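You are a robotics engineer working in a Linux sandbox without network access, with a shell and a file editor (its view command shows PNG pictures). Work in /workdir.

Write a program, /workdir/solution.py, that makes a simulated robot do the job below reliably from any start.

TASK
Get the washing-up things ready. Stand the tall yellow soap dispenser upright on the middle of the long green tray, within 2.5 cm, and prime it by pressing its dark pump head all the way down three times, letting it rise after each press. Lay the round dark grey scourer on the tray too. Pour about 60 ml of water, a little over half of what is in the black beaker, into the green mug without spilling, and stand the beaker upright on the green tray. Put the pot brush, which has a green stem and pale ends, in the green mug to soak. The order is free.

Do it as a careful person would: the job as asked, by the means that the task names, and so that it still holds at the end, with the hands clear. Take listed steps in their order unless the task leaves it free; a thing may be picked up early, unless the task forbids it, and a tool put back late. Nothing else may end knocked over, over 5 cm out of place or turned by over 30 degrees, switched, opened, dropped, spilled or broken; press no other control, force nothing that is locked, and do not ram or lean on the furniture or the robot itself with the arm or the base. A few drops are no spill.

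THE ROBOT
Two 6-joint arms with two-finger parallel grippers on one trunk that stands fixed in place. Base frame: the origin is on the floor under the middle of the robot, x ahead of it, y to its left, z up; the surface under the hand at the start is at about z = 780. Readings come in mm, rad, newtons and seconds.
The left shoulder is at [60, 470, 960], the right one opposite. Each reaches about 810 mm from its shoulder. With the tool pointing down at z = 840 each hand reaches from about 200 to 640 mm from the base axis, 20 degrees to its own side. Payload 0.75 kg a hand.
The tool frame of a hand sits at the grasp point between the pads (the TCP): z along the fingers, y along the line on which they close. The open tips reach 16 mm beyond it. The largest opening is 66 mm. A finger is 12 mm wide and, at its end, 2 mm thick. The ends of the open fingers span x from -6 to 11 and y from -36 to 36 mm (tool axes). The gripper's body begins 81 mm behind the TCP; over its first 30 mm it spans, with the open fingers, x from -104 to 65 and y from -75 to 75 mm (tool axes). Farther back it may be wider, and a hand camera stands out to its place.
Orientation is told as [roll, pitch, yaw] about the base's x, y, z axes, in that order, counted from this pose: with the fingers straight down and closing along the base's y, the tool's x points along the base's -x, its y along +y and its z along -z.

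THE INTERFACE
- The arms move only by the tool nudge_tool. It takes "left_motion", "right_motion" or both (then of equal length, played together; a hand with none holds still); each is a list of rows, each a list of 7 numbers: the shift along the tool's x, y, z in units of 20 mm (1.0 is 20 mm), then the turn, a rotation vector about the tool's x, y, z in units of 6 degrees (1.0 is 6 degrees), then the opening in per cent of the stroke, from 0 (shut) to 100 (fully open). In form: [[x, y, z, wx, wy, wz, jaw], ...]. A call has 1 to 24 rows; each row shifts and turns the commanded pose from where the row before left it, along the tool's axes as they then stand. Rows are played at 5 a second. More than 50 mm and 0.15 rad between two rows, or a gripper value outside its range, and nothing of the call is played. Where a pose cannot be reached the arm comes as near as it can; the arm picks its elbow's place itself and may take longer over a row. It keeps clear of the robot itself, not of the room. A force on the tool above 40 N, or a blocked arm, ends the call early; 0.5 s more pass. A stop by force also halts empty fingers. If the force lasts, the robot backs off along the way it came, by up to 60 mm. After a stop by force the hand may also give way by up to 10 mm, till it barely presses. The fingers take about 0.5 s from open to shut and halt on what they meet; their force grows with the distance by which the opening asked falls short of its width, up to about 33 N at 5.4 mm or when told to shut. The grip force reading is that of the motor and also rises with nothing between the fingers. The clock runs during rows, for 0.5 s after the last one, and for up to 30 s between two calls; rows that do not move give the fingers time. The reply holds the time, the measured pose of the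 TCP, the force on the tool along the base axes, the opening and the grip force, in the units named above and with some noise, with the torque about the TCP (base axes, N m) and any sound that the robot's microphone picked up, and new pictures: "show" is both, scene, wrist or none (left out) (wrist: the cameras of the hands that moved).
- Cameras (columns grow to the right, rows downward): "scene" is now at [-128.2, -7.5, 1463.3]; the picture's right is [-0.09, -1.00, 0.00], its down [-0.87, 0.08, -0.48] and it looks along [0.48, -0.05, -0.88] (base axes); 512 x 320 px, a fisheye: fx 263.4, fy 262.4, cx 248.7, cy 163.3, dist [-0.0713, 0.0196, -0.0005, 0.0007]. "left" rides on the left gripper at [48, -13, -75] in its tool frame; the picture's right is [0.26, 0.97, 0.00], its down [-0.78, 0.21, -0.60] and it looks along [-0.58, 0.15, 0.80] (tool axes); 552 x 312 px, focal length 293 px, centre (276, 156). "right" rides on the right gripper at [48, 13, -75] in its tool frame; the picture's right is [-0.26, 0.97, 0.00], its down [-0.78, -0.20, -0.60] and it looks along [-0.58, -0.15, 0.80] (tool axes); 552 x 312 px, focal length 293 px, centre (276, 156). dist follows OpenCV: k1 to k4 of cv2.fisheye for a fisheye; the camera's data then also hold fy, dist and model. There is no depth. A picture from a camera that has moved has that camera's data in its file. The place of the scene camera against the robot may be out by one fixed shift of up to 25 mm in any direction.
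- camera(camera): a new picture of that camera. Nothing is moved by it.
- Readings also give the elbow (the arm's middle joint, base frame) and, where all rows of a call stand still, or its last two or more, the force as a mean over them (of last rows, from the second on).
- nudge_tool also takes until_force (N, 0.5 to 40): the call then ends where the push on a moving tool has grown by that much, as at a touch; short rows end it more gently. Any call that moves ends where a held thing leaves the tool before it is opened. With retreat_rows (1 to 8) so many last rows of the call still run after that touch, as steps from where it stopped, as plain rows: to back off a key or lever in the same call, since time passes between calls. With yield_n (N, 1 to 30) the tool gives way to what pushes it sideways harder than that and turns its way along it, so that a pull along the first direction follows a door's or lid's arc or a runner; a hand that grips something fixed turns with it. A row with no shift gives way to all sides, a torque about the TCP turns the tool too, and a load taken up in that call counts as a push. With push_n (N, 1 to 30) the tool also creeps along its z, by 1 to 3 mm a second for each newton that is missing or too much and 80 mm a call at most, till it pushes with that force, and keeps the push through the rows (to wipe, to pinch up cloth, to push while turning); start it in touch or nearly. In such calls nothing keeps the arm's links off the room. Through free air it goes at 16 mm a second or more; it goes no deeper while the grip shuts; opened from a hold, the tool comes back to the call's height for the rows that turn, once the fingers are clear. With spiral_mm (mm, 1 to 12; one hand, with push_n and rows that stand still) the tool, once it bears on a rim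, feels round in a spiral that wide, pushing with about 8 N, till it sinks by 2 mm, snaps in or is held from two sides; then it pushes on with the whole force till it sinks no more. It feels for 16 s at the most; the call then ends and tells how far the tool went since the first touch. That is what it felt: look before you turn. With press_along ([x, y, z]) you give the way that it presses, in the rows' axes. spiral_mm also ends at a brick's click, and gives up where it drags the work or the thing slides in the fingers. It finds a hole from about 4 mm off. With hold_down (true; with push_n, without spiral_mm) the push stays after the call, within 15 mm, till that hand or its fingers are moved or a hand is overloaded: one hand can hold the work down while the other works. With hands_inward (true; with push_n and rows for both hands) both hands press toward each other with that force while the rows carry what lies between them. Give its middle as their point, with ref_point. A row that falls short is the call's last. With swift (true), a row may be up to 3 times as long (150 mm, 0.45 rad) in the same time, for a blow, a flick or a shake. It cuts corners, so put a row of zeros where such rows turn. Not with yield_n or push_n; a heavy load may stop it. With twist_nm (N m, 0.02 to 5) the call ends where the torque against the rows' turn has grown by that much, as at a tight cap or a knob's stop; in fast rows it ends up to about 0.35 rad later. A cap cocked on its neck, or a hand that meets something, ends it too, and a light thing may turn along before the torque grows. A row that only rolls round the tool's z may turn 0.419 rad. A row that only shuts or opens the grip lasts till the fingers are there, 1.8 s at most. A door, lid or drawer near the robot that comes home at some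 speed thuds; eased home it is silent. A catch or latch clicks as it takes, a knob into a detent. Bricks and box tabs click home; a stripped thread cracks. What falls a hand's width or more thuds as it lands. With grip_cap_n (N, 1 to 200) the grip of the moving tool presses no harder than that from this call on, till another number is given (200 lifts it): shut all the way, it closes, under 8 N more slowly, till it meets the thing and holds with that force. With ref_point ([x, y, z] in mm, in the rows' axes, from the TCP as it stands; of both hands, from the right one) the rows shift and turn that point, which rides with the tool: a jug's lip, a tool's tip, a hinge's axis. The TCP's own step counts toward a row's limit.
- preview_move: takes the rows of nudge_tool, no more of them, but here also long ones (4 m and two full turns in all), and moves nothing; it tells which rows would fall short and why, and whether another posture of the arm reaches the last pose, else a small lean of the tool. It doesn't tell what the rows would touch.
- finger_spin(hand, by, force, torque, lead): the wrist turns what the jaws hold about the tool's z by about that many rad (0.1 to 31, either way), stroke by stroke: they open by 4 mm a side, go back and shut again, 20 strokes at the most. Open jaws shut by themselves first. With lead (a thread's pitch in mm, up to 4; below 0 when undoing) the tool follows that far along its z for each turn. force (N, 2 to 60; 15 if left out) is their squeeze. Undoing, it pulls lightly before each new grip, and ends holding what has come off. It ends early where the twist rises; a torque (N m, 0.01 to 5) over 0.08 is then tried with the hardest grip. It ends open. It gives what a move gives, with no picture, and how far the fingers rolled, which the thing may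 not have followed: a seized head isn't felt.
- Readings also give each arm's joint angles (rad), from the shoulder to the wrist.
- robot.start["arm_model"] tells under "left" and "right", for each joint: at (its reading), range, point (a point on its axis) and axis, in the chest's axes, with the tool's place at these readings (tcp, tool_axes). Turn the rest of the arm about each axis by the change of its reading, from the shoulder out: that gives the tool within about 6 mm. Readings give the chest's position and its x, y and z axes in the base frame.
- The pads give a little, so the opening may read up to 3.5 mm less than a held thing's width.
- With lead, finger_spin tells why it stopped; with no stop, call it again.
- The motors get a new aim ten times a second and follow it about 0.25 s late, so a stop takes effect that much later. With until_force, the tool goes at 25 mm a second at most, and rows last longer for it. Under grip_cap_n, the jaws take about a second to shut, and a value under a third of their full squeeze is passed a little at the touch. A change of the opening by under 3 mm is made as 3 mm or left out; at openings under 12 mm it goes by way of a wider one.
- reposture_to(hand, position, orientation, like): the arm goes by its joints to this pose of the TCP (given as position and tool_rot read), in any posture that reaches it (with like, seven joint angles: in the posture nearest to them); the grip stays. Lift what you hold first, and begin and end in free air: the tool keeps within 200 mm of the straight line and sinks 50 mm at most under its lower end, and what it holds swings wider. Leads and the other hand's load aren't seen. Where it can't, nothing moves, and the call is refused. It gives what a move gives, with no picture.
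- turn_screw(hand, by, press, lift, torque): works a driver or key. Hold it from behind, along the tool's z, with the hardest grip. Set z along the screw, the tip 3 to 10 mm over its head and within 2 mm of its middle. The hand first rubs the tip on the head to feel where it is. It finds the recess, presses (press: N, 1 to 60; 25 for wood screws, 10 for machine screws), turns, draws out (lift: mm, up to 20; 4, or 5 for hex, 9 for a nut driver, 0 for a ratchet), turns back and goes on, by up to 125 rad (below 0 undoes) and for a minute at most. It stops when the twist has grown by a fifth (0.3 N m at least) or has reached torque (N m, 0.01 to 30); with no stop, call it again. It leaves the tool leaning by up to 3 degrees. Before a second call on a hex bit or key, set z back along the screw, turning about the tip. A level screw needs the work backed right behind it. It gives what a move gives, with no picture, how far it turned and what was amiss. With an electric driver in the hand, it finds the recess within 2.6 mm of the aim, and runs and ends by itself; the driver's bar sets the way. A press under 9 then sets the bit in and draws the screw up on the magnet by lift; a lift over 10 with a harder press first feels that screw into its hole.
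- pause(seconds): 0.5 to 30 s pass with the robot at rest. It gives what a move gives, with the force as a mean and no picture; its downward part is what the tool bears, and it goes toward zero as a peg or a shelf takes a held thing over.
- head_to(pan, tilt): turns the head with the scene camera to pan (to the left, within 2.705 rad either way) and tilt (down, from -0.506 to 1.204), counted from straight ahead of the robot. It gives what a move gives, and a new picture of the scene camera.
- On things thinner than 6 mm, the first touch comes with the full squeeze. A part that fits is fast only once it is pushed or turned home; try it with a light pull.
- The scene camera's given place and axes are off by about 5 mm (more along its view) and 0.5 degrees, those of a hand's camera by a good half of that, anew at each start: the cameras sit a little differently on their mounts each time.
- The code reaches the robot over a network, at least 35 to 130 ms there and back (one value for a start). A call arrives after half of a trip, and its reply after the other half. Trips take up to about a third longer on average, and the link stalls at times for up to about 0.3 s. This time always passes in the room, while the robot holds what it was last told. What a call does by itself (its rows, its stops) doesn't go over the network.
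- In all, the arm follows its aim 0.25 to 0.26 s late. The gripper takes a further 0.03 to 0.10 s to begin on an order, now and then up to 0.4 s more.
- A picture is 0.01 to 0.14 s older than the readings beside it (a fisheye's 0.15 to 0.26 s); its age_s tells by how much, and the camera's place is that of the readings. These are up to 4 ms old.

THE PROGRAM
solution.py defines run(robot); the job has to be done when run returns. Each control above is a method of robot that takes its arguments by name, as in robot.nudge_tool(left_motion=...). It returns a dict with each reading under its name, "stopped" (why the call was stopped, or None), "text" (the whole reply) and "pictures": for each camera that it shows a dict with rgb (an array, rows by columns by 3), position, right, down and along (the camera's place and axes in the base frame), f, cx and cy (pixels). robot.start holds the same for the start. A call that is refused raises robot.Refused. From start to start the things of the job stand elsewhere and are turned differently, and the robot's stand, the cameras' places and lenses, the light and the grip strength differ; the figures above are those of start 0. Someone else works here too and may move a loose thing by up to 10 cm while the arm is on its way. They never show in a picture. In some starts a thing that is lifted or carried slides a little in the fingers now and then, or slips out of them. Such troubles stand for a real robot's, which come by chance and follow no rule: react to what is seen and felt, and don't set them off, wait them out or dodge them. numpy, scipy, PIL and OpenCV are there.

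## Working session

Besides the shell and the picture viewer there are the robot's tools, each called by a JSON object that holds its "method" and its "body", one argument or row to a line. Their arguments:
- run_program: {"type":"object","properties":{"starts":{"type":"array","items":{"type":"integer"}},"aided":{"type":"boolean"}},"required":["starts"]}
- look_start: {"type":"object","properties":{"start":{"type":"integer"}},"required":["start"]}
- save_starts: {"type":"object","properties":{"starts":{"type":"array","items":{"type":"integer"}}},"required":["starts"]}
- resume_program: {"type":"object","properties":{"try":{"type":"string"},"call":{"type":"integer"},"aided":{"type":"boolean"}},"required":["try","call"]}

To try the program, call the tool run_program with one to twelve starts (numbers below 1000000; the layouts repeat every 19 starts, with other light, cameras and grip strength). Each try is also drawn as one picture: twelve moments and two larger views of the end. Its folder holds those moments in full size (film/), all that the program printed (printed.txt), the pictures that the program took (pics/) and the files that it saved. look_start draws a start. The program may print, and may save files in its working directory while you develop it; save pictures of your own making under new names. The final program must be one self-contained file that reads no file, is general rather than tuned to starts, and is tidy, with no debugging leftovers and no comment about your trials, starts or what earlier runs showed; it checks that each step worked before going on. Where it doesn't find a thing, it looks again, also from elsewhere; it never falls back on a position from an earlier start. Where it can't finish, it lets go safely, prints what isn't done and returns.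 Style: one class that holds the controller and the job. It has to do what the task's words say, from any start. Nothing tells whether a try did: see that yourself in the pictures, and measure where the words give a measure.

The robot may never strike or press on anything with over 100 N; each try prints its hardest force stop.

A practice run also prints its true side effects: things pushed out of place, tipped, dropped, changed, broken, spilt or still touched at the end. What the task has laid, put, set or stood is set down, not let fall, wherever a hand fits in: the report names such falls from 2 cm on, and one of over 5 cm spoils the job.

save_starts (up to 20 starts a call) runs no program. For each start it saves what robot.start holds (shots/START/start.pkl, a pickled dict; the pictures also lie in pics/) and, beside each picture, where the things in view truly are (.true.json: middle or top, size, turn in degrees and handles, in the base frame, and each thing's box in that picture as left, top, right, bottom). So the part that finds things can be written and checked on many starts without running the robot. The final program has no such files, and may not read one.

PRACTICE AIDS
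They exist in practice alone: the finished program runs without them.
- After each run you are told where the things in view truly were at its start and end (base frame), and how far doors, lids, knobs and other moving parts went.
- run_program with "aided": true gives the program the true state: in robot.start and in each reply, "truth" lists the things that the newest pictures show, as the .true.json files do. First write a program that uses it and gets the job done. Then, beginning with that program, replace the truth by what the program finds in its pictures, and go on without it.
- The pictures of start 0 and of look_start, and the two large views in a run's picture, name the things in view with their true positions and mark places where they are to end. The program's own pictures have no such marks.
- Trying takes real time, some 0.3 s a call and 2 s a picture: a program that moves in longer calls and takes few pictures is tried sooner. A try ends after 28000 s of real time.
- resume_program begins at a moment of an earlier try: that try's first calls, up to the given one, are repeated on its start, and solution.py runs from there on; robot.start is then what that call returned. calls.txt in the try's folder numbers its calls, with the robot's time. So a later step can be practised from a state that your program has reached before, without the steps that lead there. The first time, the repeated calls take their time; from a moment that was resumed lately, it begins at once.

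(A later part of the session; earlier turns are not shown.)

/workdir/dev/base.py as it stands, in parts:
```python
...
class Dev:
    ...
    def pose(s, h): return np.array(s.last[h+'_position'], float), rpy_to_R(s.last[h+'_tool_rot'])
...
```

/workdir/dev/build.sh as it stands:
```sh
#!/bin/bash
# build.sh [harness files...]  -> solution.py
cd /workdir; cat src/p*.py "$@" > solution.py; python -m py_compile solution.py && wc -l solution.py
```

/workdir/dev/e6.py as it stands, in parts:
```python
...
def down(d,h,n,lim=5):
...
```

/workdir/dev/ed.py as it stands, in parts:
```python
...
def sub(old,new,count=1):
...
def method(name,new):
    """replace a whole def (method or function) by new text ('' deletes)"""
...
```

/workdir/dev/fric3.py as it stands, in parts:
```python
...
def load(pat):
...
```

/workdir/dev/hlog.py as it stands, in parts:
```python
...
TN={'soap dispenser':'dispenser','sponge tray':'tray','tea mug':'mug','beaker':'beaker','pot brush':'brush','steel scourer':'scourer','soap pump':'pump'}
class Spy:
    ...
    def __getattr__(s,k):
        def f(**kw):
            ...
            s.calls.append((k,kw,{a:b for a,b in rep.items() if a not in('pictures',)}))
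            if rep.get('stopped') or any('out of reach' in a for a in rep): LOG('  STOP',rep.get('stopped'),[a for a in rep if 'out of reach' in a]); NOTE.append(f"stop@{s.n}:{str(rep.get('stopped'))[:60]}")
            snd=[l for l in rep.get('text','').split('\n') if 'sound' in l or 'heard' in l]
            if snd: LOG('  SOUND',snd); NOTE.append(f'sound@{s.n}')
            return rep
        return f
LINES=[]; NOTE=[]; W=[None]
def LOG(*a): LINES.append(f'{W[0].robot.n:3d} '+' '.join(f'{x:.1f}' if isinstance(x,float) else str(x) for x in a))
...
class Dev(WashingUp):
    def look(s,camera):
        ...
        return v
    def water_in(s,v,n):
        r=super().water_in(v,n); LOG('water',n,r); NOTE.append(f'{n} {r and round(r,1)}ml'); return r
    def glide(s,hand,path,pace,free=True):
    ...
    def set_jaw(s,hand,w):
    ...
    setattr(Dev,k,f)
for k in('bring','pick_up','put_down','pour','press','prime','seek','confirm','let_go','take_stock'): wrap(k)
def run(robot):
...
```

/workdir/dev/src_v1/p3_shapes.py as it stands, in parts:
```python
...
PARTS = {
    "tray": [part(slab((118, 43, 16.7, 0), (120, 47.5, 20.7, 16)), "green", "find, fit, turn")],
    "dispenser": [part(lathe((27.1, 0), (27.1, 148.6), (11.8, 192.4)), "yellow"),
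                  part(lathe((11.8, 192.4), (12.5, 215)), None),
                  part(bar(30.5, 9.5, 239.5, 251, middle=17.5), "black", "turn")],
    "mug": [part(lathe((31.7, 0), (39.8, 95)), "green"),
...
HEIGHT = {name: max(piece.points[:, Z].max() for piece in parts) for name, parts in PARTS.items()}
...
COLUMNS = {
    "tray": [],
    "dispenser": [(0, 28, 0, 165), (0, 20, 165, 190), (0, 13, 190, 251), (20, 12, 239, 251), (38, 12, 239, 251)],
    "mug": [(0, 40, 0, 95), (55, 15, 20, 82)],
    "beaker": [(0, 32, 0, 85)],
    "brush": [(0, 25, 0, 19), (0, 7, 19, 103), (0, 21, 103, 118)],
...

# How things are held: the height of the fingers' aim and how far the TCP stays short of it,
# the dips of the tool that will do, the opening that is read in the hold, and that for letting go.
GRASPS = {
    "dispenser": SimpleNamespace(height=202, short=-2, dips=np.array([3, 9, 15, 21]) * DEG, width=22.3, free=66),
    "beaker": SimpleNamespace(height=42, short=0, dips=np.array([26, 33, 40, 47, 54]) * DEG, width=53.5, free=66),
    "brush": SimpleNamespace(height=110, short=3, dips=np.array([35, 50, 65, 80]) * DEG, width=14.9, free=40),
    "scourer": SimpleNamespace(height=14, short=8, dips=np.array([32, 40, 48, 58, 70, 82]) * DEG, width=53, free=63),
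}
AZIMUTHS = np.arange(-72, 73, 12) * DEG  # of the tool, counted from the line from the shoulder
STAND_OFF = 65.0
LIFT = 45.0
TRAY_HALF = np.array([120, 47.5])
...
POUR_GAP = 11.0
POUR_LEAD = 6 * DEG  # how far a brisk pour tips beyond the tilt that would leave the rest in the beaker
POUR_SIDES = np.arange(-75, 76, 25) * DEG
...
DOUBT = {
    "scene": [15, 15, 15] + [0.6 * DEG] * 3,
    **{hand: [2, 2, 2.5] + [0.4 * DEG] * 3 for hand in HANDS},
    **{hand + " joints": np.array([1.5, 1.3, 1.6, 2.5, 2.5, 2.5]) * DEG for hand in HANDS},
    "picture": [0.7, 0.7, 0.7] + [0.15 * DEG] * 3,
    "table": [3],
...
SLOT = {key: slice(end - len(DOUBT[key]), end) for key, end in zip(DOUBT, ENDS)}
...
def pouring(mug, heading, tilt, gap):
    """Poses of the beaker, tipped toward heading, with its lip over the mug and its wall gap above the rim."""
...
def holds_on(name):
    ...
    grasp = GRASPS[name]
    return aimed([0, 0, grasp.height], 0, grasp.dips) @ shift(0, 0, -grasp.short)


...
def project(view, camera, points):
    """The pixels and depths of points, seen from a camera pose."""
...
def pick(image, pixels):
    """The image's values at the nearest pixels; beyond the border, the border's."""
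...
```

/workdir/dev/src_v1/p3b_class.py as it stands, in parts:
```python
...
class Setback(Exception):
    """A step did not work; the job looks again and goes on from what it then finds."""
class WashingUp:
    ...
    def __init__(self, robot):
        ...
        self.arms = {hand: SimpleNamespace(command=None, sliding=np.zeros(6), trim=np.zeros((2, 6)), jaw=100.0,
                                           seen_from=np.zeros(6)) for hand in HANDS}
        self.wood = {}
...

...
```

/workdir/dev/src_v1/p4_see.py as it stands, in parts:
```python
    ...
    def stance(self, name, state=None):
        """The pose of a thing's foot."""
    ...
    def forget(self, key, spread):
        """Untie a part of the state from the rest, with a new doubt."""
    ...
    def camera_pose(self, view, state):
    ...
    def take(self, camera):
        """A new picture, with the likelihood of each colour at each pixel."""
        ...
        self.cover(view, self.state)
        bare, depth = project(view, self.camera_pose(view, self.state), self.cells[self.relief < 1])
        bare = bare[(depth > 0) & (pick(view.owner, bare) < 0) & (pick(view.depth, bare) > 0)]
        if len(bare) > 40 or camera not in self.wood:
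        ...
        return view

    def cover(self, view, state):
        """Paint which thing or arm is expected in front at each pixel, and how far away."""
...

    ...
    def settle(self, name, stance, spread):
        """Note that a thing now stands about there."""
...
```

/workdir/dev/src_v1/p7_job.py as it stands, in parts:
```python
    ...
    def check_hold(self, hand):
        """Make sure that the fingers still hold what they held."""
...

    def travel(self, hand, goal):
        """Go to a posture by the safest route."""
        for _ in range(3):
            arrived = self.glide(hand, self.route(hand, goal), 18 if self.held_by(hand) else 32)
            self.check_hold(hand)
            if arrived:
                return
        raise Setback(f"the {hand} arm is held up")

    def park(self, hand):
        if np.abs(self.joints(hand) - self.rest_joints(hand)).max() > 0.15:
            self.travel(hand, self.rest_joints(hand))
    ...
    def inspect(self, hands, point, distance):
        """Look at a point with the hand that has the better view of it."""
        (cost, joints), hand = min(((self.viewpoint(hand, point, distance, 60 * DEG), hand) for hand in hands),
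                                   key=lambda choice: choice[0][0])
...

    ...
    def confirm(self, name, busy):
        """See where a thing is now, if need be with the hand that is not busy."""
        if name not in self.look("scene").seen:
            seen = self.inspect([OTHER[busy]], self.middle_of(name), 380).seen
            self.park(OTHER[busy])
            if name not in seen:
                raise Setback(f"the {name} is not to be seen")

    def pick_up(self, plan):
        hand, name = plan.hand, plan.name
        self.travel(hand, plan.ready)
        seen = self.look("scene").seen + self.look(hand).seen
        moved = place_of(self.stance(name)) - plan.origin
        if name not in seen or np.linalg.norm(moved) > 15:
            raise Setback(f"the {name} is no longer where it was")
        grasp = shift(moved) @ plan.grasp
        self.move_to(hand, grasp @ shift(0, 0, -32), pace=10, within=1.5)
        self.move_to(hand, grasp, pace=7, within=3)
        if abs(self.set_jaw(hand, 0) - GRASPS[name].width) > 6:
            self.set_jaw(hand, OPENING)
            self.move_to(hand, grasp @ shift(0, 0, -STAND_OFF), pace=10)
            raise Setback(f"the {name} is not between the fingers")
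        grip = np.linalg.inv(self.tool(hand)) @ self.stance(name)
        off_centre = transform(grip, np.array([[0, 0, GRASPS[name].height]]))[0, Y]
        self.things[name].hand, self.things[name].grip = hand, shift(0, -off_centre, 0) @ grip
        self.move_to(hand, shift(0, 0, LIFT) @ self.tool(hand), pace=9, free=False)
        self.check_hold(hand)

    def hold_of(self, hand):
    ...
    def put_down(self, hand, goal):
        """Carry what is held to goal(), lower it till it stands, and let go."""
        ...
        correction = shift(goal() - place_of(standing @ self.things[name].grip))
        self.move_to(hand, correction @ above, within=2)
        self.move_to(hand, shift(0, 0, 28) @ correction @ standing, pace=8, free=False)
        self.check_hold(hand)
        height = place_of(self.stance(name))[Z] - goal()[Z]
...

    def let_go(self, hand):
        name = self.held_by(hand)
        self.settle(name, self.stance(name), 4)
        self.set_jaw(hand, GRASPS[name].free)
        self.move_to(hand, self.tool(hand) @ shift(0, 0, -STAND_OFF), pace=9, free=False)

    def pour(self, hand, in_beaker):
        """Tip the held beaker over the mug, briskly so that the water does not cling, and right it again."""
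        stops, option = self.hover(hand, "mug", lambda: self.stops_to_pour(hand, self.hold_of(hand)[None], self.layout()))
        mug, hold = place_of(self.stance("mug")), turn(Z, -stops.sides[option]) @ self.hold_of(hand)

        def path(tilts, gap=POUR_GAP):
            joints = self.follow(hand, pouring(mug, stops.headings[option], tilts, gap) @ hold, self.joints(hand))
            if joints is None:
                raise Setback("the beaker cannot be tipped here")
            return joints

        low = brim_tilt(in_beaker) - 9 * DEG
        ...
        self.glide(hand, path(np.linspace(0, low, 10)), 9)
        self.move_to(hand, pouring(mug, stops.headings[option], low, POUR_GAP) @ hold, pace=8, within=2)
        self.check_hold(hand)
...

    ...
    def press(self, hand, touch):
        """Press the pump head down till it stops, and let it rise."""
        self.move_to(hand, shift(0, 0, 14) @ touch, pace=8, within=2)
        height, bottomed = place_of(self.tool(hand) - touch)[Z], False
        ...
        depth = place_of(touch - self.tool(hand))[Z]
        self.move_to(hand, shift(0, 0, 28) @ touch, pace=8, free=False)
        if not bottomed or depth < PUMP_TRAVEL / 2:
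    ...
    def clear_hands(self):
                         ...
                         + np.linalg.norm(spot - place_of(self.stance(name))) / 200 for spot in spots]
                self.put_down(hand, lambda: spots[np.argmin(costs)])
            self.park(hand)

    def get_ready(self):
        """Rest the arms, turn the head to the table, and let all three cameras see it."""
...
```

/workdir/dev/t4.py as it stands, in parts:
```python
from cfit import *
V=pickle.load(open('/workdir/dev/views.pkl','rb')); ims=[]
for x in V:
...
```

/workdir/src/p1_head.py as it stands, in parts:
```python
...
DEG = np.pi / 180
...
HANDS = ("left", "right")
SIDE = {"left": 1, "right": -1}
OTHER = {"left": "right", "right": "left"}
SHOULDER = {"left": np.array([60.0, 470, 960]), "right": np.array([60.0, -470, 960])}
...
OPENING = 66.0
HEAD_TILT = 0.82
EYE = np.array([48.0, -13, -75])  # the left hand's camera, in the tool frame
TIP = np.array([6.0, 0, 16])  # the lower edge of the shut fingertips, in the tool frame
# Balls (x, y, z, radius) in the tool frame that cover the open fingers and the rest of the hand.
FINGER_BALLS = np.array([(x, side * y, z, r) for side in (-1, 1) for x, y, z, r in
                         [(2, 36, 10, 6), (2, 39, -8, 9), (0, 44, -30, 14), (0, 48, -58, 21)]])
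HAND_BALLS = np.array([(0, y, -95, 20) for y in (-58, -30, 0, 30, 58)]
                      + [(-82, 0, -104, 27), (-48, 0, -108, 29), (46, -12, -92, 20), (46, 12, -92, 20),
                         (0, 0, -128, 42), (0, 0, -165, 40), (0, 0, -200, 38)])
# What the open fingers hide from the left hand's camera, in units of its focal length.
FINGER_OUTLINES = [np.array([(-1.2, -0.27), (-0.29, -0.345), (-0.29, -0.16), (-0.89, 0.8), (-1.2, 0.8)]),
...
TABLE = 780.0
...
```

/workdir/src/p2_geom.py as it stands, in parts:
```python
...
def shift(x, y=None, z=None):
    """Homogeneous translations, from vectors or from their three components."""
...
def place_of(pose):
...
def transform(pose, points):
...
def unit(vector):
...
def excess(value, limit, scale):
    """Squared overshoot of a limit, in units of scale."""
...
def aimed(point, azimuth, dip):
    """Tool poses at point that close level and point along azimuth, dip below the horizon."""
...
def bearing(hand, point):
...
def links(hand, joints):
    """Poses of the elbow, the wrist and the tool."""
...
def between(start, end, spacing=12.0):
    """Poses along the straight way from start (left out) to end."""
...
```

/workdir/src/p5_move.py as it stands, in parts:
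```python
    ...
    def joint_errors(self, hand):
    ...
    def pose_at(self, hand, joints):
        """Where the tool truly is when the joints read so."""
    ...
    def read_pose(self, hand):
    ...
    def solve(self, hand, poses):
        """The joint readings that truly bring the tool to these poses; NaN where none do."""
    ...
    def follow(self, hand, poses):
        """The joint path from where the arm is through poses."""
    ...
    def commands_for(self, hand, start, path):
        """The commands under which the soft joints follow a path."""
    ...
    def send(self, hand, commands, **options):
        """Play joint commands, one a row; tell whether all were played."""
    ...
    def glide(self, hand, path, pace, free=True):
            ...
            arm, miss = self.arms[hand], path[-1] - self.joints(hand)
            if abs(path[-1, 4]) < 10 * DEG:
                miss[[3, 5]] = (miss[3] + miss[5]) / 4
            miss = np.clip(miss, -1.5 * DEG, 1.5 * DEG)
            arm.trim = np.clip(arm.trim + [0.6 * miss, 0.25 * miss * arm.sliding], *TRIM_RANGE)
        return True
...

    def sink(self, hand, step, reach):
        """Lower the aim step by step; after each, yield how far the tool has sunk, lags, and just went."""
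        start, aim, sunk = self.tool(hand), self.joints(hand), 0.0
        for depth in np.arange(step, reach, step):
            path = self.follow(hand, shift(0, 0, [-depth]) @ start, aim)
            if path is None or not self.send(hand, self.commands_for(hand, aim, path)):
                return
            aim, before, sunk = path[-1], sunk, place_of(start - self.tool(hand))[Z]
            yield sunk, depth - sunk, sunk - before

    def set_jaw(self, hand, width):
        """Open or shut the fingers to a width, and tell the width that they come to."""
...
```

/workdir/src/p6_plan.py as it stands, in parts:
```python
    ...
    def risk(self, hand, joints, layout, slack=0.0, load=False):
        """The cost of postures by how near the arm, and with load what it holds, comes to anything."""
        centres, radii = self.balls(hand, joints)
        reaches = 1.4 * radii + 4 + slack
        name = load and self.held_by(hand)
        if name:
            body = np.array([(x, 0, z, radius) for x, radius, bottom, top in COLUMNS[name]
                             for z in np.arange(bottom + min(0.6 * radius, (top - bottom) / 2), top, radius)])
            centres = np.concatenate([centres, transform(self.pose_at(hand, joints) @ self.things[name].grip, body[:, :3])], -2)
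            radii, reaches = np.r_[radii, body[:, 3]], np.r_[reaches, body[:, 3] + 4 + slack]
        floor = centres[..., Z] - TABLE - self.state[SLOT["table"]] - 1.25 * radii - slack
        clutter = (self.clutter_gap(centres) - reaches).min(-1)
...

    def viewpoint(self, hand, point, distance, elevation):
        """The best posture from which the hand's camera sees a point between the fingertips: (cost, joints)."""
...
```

View /workdir/m0.png

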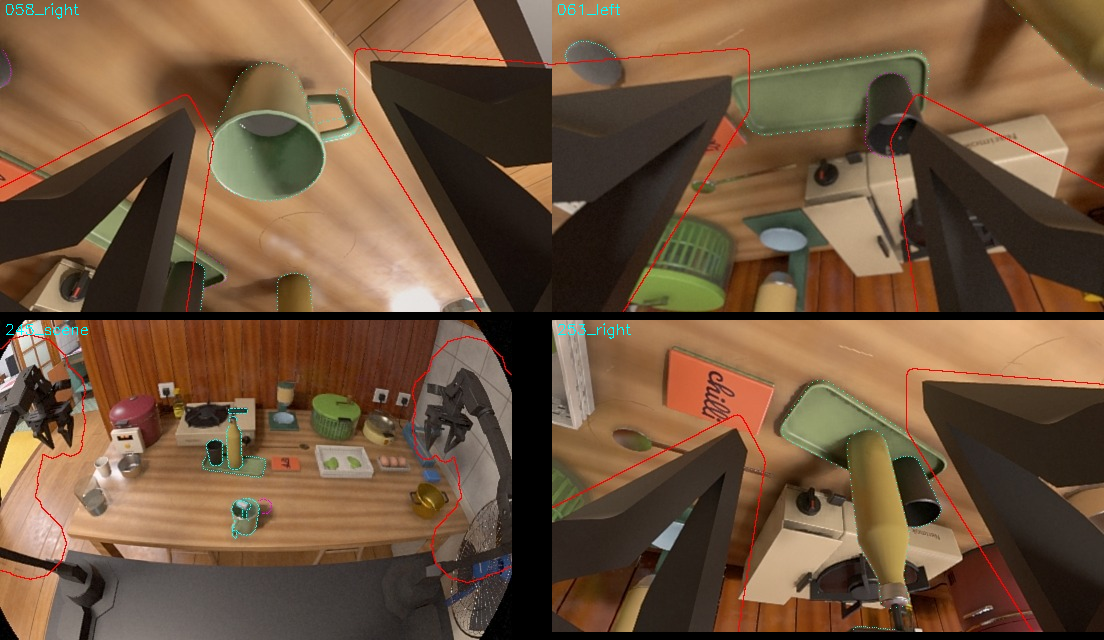

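```bash
cd /workdir && cat > /tmp/e1.py <<'EOF'
import sys; sys.path.insert(0,'/workdir/dev')
from ed import *
# constants
sub('''EYE = np.array([48.0, -13, -75])  # the left hand's camera, in the tool frame
TIP = np.array([6.0, 0, 16])  # the lower edge of the shut fingertips, in the tool frame
''','''EYE = np.array([48.0, -13, -74])  # the left hand's camera, in the tool frame
PAD = 3.5  # the middle of the fingertips, along the tool's x
TIP = np.array([8.0, 0, 16])  # the lower edge of the shut fingertips, in the tool frame
''')
sub('''# What the open fingers hide''','''# The outlines of the open fingertips as the left hand's camera sees them, in the tool frame.
FINGER_EDGES = np.array([[(21.2, -33, -17.9), (9.1, -33, 15.9), (-1.3, -33, 15.9), (-3.5, -33, -9.2)],
                         [(-7.3, 33, -10.0), (-1.9, 33, 16.6), (8.5, 33, 16.7), (20.3, 33, -21.3)]])
# What the open fingers hide''')
sub('''# How things are held: the height of the fingers' aim and how far the TCP stays short of it,
# the dips of the tool that will do, the opening that is read in the hold, and that for letting go.
GRASPS = {
    "dispenser": SimpleNamespace(height=202, short=-2, dips=np.array([3, 9, 15, 21]) * DEG, width=22.3, free=66),
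    "beaker": SimpleNamespace(height=42, short=0, dips=np.array([26, 33, 40, 47, 54]) * DEG, width=53.5, free=66),
    "brush": SimpleNamespace(height=110, short=3, dips=np.array([35, 50, 65, 80]) * DEG, width=14.9, free=40),
    "scourer": SimpleNamespace(height=14, short=8, dips=np.array([32, 40, 48, 58, 70, 82]) * DEG, width=53, free=63),
}''','''# How things are held: the height of the fingers' aim and how far the TCP stays short of it, the dips of the
# tool that will do, the opening that is read in the hold, that for letting go, and the leeway in setting down.
GRASPS = {name: SimpleNamespace(height=height, short=short, dips=np.radians(dips), width=width, free=free, leeway=leeway)
          for name, height, short, dips, width, free, leeway in [
              ("dispenser", 199, -2, [3, 9, 15, 21], 22.3, 66, 10),
              ("beaker", 39, 0, [26, 33, 40, 47, 54], 53.5, 66, 4),
              ("brush", 110, 3, [35, 50, 65, 80], 14.9, 40, 3),
              ("scourer", 16, 8, [32, 40, 48, 58, 70, 82], 53, 63, 3)]}''')
sub('LIFT = 45.0','LIFT = 55.0')
sub('POUR_LEAD = 6 * DEG','POUR_LEAD = 7.3 * DEG')
sub("@ shift(0, 0, -grasp.short)","@ shift(-PAD, 0, -grasp.short)")
sub('''**{hand: [2, 2, 2.5] + [0.4 * DEG] * 3 for hand in HANDS},''','''**{hand: [2, 2, 4] + [0.4 * DEG] * 3 for hand in HANDS},''')
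# seeing
sub('''        bare, depth = project(view, self.camera_pose(view, self.state), self.cells[self.relief < 1])
''','''        eye = self.camera_pose(view, self.state)
        steep = unit(place_of(eye) - self.cells)[:, Z] > 0.42
        bare, depth = project(view, eye, self.cells[steep & (self.relief < 1)])
''')
sub('''    def cover(self, view, state):''','''    def sight_fingers(self, hand):
        """Find where a hand's camera sits on its mount, from where it shows the open fingertips."""
        view, tool, mirror = self.take(hand), self.read_pose(hand), np.array([1, SIDE[hand], 1])
        starts, ends = FINGER_EDGES[:, :-1, None], FINGER_EDGES[:, 1:, None]
        points = starts + np.linspace(0.15, 0.85, 6)[:, None] * (ends - starts)
        outward = unit(np.cross(ends - starts, starts - EYE))
        seat = np.zeros(3)
        for step, counts, gap in ((1, (6, 6, 13), 1.2), (0.25, (6, 6, 8), 0.5)):
            seats = seat + step * np.array(list(itertools.product(*[range(-count, count + 1) for count in counts])))
            inner, outer = (pick(view.shades[..., 2], project(view, view.given @ shift(seats), transform(
                tool, mirror * (points + side * outward).reshape(-1, 3)))[0]) for side in (-gap, gap))
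            contrast = np.clip(outer - inner, -0.2, 0.4).mean(1)
            seat = np.average(seats, 0, np.maximum(contrast - contrast.max() + 0.04, 0))
        if contrast.max() > 0.25:
            self.state[SLOT[hand]][:3] = seat
            self.forget(hand, [0.7, 0.7, 1] + DOUBT[hand][3:])

    def cover(self, view, state):''')
# moving
sub('''            if abs(path[-1, 4]) < 10 * DEG:
                miss[[3, 5]] = (miss[3] + miss[5]) / 4
            miss = np.clip(miss, -1.5 * DEG, 1.5 * DEG)
''','''            miss = np.clip(miss, -1.5 * DEG, 1.5 * DEG)
''')
method('move_to','''
    def miss(self, hand, pose):
        return np.linalg.norm(place_of(self.tool(hand) - pose))

    def move_to(self, hand, pose, pace, free=False):
        """Move straight to a pose; a stop on the way gets one more go."""
        if not any(self.glide(hand, self.follow(hand, between(self.tool(hand), pose)), pace, free) for _ in range(2)):
            raise Setback(f"the {hand} hand is held up")

    def home_in(self, hand, pose, within):
        """In free air, go on correcting till the tool is that near to a pose."""
        for _ in range(4):
            if self.miss(hand, pose) < within:
                return
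            self.move_to(hand, pose, 10, free=True)
        if self.miss(hand, pose) > 3 * within:
            raise Setback(f"the {hand} hand does not get to its goal")

    def draw_back(self, hand):
        """Raise the arm and then fold it: doing both at once, a stretched arm takes its friction for a blow."""
        bends = np.radians([[0, 0, 0, 0, 0, 0], [0, -9, -0.5, 0, 0, 0], [0, -8.5, 10, 0, 0, 0]])
        wrists = place_of(links(hand, self.joints(hand) + bends)[1])
        for joints in self.solve(hand, shift(wrists[1:] - wrists[0]) @ self.tool(hand)):
            if np.isnan(joints).any() or not self.glide(hand, joints, 10, free=False):
                return
''')
method('sink','''
    def sink(self, hand, step, reach):
        """Lower the aim step by step; after each, yield how far the tool has sunk, lags, and just went."""
        start, aim, sunk = self.tool(hand), self.joints(hand), 0.0
        for depth in np.arange(step, reach, step):
            path = self.follow(hand, shift(0, 0, [-depth]) @ start)
            if not self.send(hand, self.commands_for(hand, aim, path)):
                return
            aim, before, sunk = path[-1], sunk, place_of(start - self.tool(hand))[Z]
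            yield sunk, depth - sunk, sunk - before
''')
# planning
method('viewpoint','''
    def viewpoint(self, hand, point, distance):
        """The best posture from which the hand's camera sees a point between the fingertips: (cost, joints)."""
        eye = EYE * [1, SIDE[hand], 1]
        ray = unit([0, 0, TIP[Z]] - eye)
        stretch, drop, swing = (grid.ravel() for grid in np.meshgrid(
            [1, 1.2, 1.45, 1.75], np.arange(-8, 33, 8) * DEG, np.arange(-45, 46, 15) * DEG))
        poses = (aimed(point, bearing(hand, point) + swing, VIEW_DIP - drop + np.arctan2(-ray[X], ray[Z]))
                 @ shift(-eye - distance * stretch[:, None] * ray))
        layout = self.layout()
        stops = self.rate(hand, poses[None, :, None], layout)
        sight = point + np.linspace(0.1, 1, 14)[:, None] * (transform(poses, eye[None]) - point)
        hiding = {name: stance for name, stance in layout.items()
                  if name != "tray" and np.linalg.norm((place_of(stance) - point)[:2]) > 30}
        centres, radii = self.balls(OTHER[hand], self.joints(OTHER[hand]), load=True)
        past_arm = (np.linalg.norm(sight[:, :, None] - centres, axis=-1) - radii).min((1, 2))
        stops.cost += (np.minimum(self.crowding(sight, 15, hiding), 5) + np.minimum(excess(-past_arm, -45, 15), 9)
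                       + 2 * (stretch - 1) + (drop / (13 * DEG)) ** 2 + (swing / (50 * DEG)) ** 2)
        cost, _, option = self.choose([stops], self.joints(hand))
        return cost, stops.joints[0, option, 0]
''')
sub("self.viewpoint(hand, point, distance, 60 * DEG)","self.viewpoint(hand, point, distance)")
sub("STAND_OFF = 65.0\n","VIEW_DIP = 60 * DEG\nSTAND_OFF = 65.0\n")
method('balls','''
    def balls(self, hand, joints, load=False):
        """Centres and radii of balls that cover the fingers, the hand and the arm, and with load what is held."""
        elbow, wrist, tool = links(hand, joints + self.joint_errors(hand))
        shares = np.linspace(0, 1, 7)[1:, None]
        elbow, wrist = place_of(elbow)[..., None, :], place_of(wrist)[..., None, :]
        centres = [transform(tool, HAND_BALLS[:, :3]), wrist + shares * (elbow - wrist),
                   elbow + shares[:3] * (SHOULDER[hand] - elbow)]
        radii = [HAND_BALLS[:, 3], [36] * 9]
        name = load and self.held_by(hand)
        if name:
            body = np.array([(x, 0, z, radius) for x, radius, bottom, top in COLUMNS[name]
                             for z in np.arange(bottom + min(0.6 * radius, (top - bottom) / 2), top, radius)])
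            centres.append(transform(tool @ self.things[name].grip, body[:, :3]))
            radii.append(body[:, 3])
        return np.concatenate(centres, -2), np.concatenate(radii)
''')
sub('''FINGER_BALLS = np.array([(x, side * y, z, r) for side in (-1, 1) for x, y, z, r in
                         [(2, 36, 10, 6), (2, 39, -8, 9), (0, 44, -30, 14), (0, 48, -58, 21)]])
HAND_BALLS = np.array([(0, y, -95, 20) for y in (-58, -30, 0, 30, 58)]
''','''HAND_BALLS = np.array([(x, side * y, z, r) for side in (-1, 1) for x, y, z, r in
                       [(3.5, 36, 10, 6), (4, 39, -8, 9), (5, 44, -30, 15), (4, 48, -58, 22)]]
                      + [(0, y, -95, 20) for y in (-58, -30, 0, 30, 58)]
''')
sub('''        centres, radii = self.balls(hand, joints)
        reaches = 1.4 * radii + 4 + slack
        name = load and self.held_by(hand)
        if name:
            body = np.array([(x, 0, z, radius) for x, radius, bottom, top in COLUMNS[name]
                             for z in np.arange(bottom + min(0.6 * radius, (top - bottom) / 2), top, radius)])
            centres = np.concatenate([centres, transform(self.pose_at(hand, joints) @ self.things[name].grip, body[:, :3])], -2)
            radii, reaches = np.r_[radii, body[:, 3]], np.r_[reaches, body[:, 3] + 4 + slack]
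''','''        centres, radii = self.balls(hand, joints, load)
        reaches = radii * np.where(np.arange(len(radii)) < len(HAND_BALLS) + 9, 1.4, 1) + 4 + slack
''')
# handling
method('travel','''
    def travel(self, hand, goal):
        """Go to a posture by the safest route."""
        for _ in range(4):
            arrived = self.glide(hand, self.route(hand, goal), 18 if self.held_by(hand) else 32)
            self.check_hold(hand)
            if arrived:
                return
            self.draw_back(hand)
        raise Setback(f"the {hand} arm is held up")
''')
method('pick_up','''
    def pick_up(self, plan):
        hand, name, arm = plan.hand, plan.name, self.arms[plan.hand]
        self.travel(hand, plan.ready)
        seen = self.look("scene").seen + self.look(hand).seen
        moved = place_of(self.stance(name)) - plan.origin
        if name not in seen or np.linalg.norm(moved) > 15:
            raise Setback(f"the {name} is no longer where it was")
        grasp = shift(moved) @ plan.grasp
        self.home_in(hand, grasp @ shift(0, 0, -34), 1.5)
        arm.around, arm.bare_trim = True, arm.trim
        self.move_to(hand, grasp, 7)
        if self.miss(hand, grasp) > 8 or abs(self.set_jaw(hand, 0) - GRASPS[name].width) > 6:
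            raise Setback(f"the {name} is not between the fingers")
        grip = np.linalg.inv(self.tool(hand)) @ self.stance(name)
        off_centre = transform(grip, np.array([[0, 0, GRASPS[name].height]]))[0, Y]
        self.things[name].hand, self.things[name].grip = hand, shift(0, -off_centre, 0) @ grip
        self.move_to(hand, shift(0, 0, LIFT) @ self.tool(hand), 9)
        self.check_hold(hand)
''')
sub('''        self.move_to(hand, correction @ above, within=2)
        self.move_to(hand, shift(0, 0, 28) @ correction @ standing, pace=8, free=False)
''','''        self.home_in(hand, correction @ above, GRASPS[name].leeway)
        self.move_to(hand, shift(0, 0, 28) @ correction @ standing, 8)
''')
method('let_go','''
    def let_go(self, hand):
        """Open the fingers, and draw them back from what they are around."""
        name, arm = self.held_by(hand), self.arms[hand]
        if name:
            self.settle(name, self.stance(name), 4)
        self.set_jaw(hand, GRASPS[name].free if name else OPENING)
        arm.around, arm.trim = False, arm.bare_trim
        self.move_to(hand, self.tool(hand) @ shift(0, 0, -STAND_OFF), 9)
''')
sub('''            joints = self.follow(hand, pouring(mug, stops.headings[option], tilts, gap) @ hold, self.joints(hand))
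            if joints is None:
                raise Setback("the beaker cannot be tipped here")
            return joints
''','''            return self.follow(hand, pouring(mug, stops.headings[option], tilts, gap) @ hold)
''')
sub("self.move_to(hand, pouring(mug, stops.headings[option], low, POUR_GAP) @ hold, pace=8, within=2)","self.home_in(hand, pouring(mug, stops.headings[option], low, POUR_GAP) @ hold, 2)")
sub("self.move_to(hand, shift(0, 0, 14) @ touch, pace=8, within=2)","self.home_in(hand, shift(0, 0, 14) @ touch, 2.5)")
sub("self.move_to(hand, shift(0, 0, 28) @ touch, pace=8, free=False)","self.move_to(hand, shift(0, 0, 28) @ touch, 8)")
sub('''                self.put_down(hand, lambda: spots[np.argmin(costs)])
''','''                self.put_down(hand, lambda: spots[np.argmin(costs)])
            elif self.arms[hand].around:
                self.let_go(hand)
''')
sub('''                                           seen_from=np.zeros(6)) for hand in HANDS}''','''                                           seen_from=np.zeros(6), around=False, bare_trim=None) for hand in HANDS}''')
sub('''        self.look("scene")
        for hand in HANDS:
            self.inspect(''','''        self.look("scene")
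        for hand in HANDS:
            self.sight_fingers(hand)
            self.inspect(''')
EOF
python /tmp/e1.py && python - <<'EOF'
s=open('/workdir/dev/hlog.py').read()
s=s.replace('''NOTE.append(f"stop@{s.n}:{str(rep.get('stopped'))[:60]}")''','''NOTE.append(f"stop@{s.n}:{str(rep.get('stopped'))[:12]}")''')
s=s.replace('''            return rep
        return f
LINES''','''            watch(rep)
            return rep
        return f
PREV={}
def watch(rep):
    w=W[0]
    if w is None: return
    keep=w.readings
    if 'left_position' in rep: w.readings=rep
    for t in rep.get('truth',[]):
        n=TN.get(t['name'])
        if n not in PARTS: continue
        h=w.things[n].hand; c=np.array(t['centre'],float); tilt=t.get('tilt',0)
        if h: c=transform(np.linalg.inv(w.tool(h)),c[None])[0] if 0 else c-transform(w.stance(n),np.array([[0,0,HEIGHT[n]/2]]))[0]; tilt=tilt-np.arccos(min(w.stance(n)[2,2],1))/DEG
        p=PREV.get(n)
        if p is None or p[0]!=h: PREV[n]=(h,c,tilt); continue
        if np.linalg.norm(c-p[1])>(7 if h else 3) or abs(tilt-p[2])>5:
            LOG('  TRUE',n,'in hand' if h else 'loose',c-p[1],'tilt',float(tilt),'w',rep.get(str(h)+'_width'),'z',float(t['centre'][2]-TABLE-HEIGHT[n]/2)); PREV[n]=(h,c,tilt)
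            if np.linalg.norm(c-p[1])>9: NOTE.append(f"{'slid' if h else 'moved'}:{n[:3]}@{w.robot.n}:{np.linalg.norm(c-p[1]):.0f}")
    w.readings=keep
LINES''')
s=s.replace('''    def water_in(s,v,n):''','''    def sight_fingers(s,h):
        super().sight_fingers(h); LOG('seat',h,s.state[SLOT[h]][:3])
    def water_in(s,v,n):''')
s=s.replace("'let_go','take_stock')","'let_go','take_stock','draw_back')")
open('/workdir/dev/hlog.py','w').write(s)
EOF
dev/build.sh dev/hlog.py; export OMP_NUM_THREADS=1 OPENBLAS_NUM_THREADS=1; cd dev; time python ptest.py | cut -c1-200 | tail -20; python - <<'EOF'
import pickle
calls,pics=pickle.load(open('/workdir/runs/018_start5/log.pkl','rb'))
print(calls[30][2]['truth'][:3])
EOF
```

```text
1502 solution.py
[np.float64(41.4), np.float64(54.3), np.float64(63.1)]
0 1/4 1s | sco r 0.3 d58 a24 | dis l 0.1 d3 a-24 | bea l 0.7 d26 a-48 | bru r 0.0 d80 a15 | press l 0.1 d33
1 1/43 1s | bea l 0.5 d26 a36 | bru r 0.0 d65 a-2 | dis l 0.0 d3 a24 | sco r 0.5 d32 a48 | press l 0.1 d33
2 1/5 1s | sco r 0.2 d70 a12 | dis l 0.0 d3 a-24 | bea l 0.3 d33 a-60 | bru r 0.1 d65 a-49 | press l 0.1 d33
3 2/43 1s | bea l 0.3 d33 a48 | bru r 0.0 d65 a20 | sco r 1.3 d32 a-48 | dis l 0.0 d3 a24 | press l 0.2 d33
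4 3/44 1s | bea l 0.9 d40 a48 | dis l 0.0 d3 a24 | bru r 0.2 d35 a-56 | sco r 1.8 d32 a24 | press l 0.3 d33
5 1/2 1s | sco r 0.2 d70 a12 | dis l 0.1 d3 a-24 | bea l 0.8 d40 a-36 | bru r 0.0 d80 a-15 | press l 0.1 d33
6 2/43 1s | bea l 1.0 d33 a48 | bru r 0.2 d35 a-59 | sco r 0.2 d70 a-0 | dis l 0.1 d3 a-36 | press r 0.4 d33
7 1/1 1s | sco r 0.3 d70 a36 | bea r 0.7 d26 a-72 | dis r 0.0 d3 a-12 | bru r 0.1 d80 a53 | press r 0.0 d42
8 3/2 1s | bea l 0.3 d33 a60 | bru r 0.3 d35 a90 | sco l 1.7 d32 a24 | dis l 0.1 d3 a-24 | press l 0.0 d42
9 2/47 1s | sco r 1.2 d40 a-73 | dis l 0.1 d3 a24 | bea l 0.2 d40 a-48 | bru r 0.0 d65 a15 | press l 0.1 d33
10 1/5 1s | sco r 0.3 d58 a36 | dis r 0.0 d3 a-12 | bea l 0.8 d40 a-48 | bru l 0.1 d35 a25 | press r 0.1 d33
11 7/42 0s | dis l 1.4 d3 a36 | bea l 4.9 d26 a-60 | bru r 0.0 d80 a-21 | sco r 0.4 d40 a48 | press r 0.1 d33
12 4/84 0s | sco r 3.1 d32 a48 | dis l 0.1 d3 a-24 | bea l 0.8 d40 a-48 | bru r 0.3 d65 a79 | press l 0.5 d33
13 1/3 1s | sco r 0.4 d58 a-36 | dis l 0.0 d3 a-24 | bea l 0.4 d33 a-48 | bru r 0.2 d35 a73 | press l 0.1 d33
14 2/2 1s | sco r 0.5 d40 a48 | dis l 0.1 d3 a36 | bea l 1.2 d26 a-48 | bru r 0.0 d80 a16 | press r 0.1 d33
15 2/43 0s | bea l 0.6 d54 a-36 | bru l 0.0 d50 a-11 | sco r 0.9 d48 a-48 | dis l 0.0 d3 a24 | press l 0.3 d33
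16 1/42 1s | bea l 0.2 d54 a36 | bru r 0.3 d65 a-75 | sco r 0.2 d70 a-24 | dis l 0.1 d9 a12 | press l 0.0 d42
17 2/42 0s | bea l 0.9 d33 a48 | bru r 0.3 d80 a84 | sco r 0.5 d40 a60 | dis l 0.0 d3 a24 | press l 0.2 d33
18 2/42 0s | bea l 0.9 d47 a36 | bru r 0.1 d65 a38 | sco r 0.5 d32 a48 | dis l 0.0 d3 a24 | press l 0.1 d33
[{'name': 'soap dispenser', 'centre': [403.0, 175.0, 887.0], 'size': [56.0, 56.0, 215.0], 'yaw': 6.0, 'tilt': 0, 'foot_top_z': [780.0, 995.0]}, {'name': 'sponge tray', 'centre': [554.0, -5.0, 788.0], 'size': [240.0, 95.0, 16.0], 'yaw': 95.0, 'tilt': 0, 'foot_top_z': [780.0, 796.0]}, {'name': 'soap pump', 'centre': [405.0, 158.0, 1024.0], 'handles': [[403.0, 175.0, 1031.0]], 'moves': 'slides', 'axis': [0.0, 0.0, -1.0], 'now': -0.0, 'shut_open': [0.0, 14.0]}]
real	0m17.098s
user	0m30.709s
sys	0m1.235s
```

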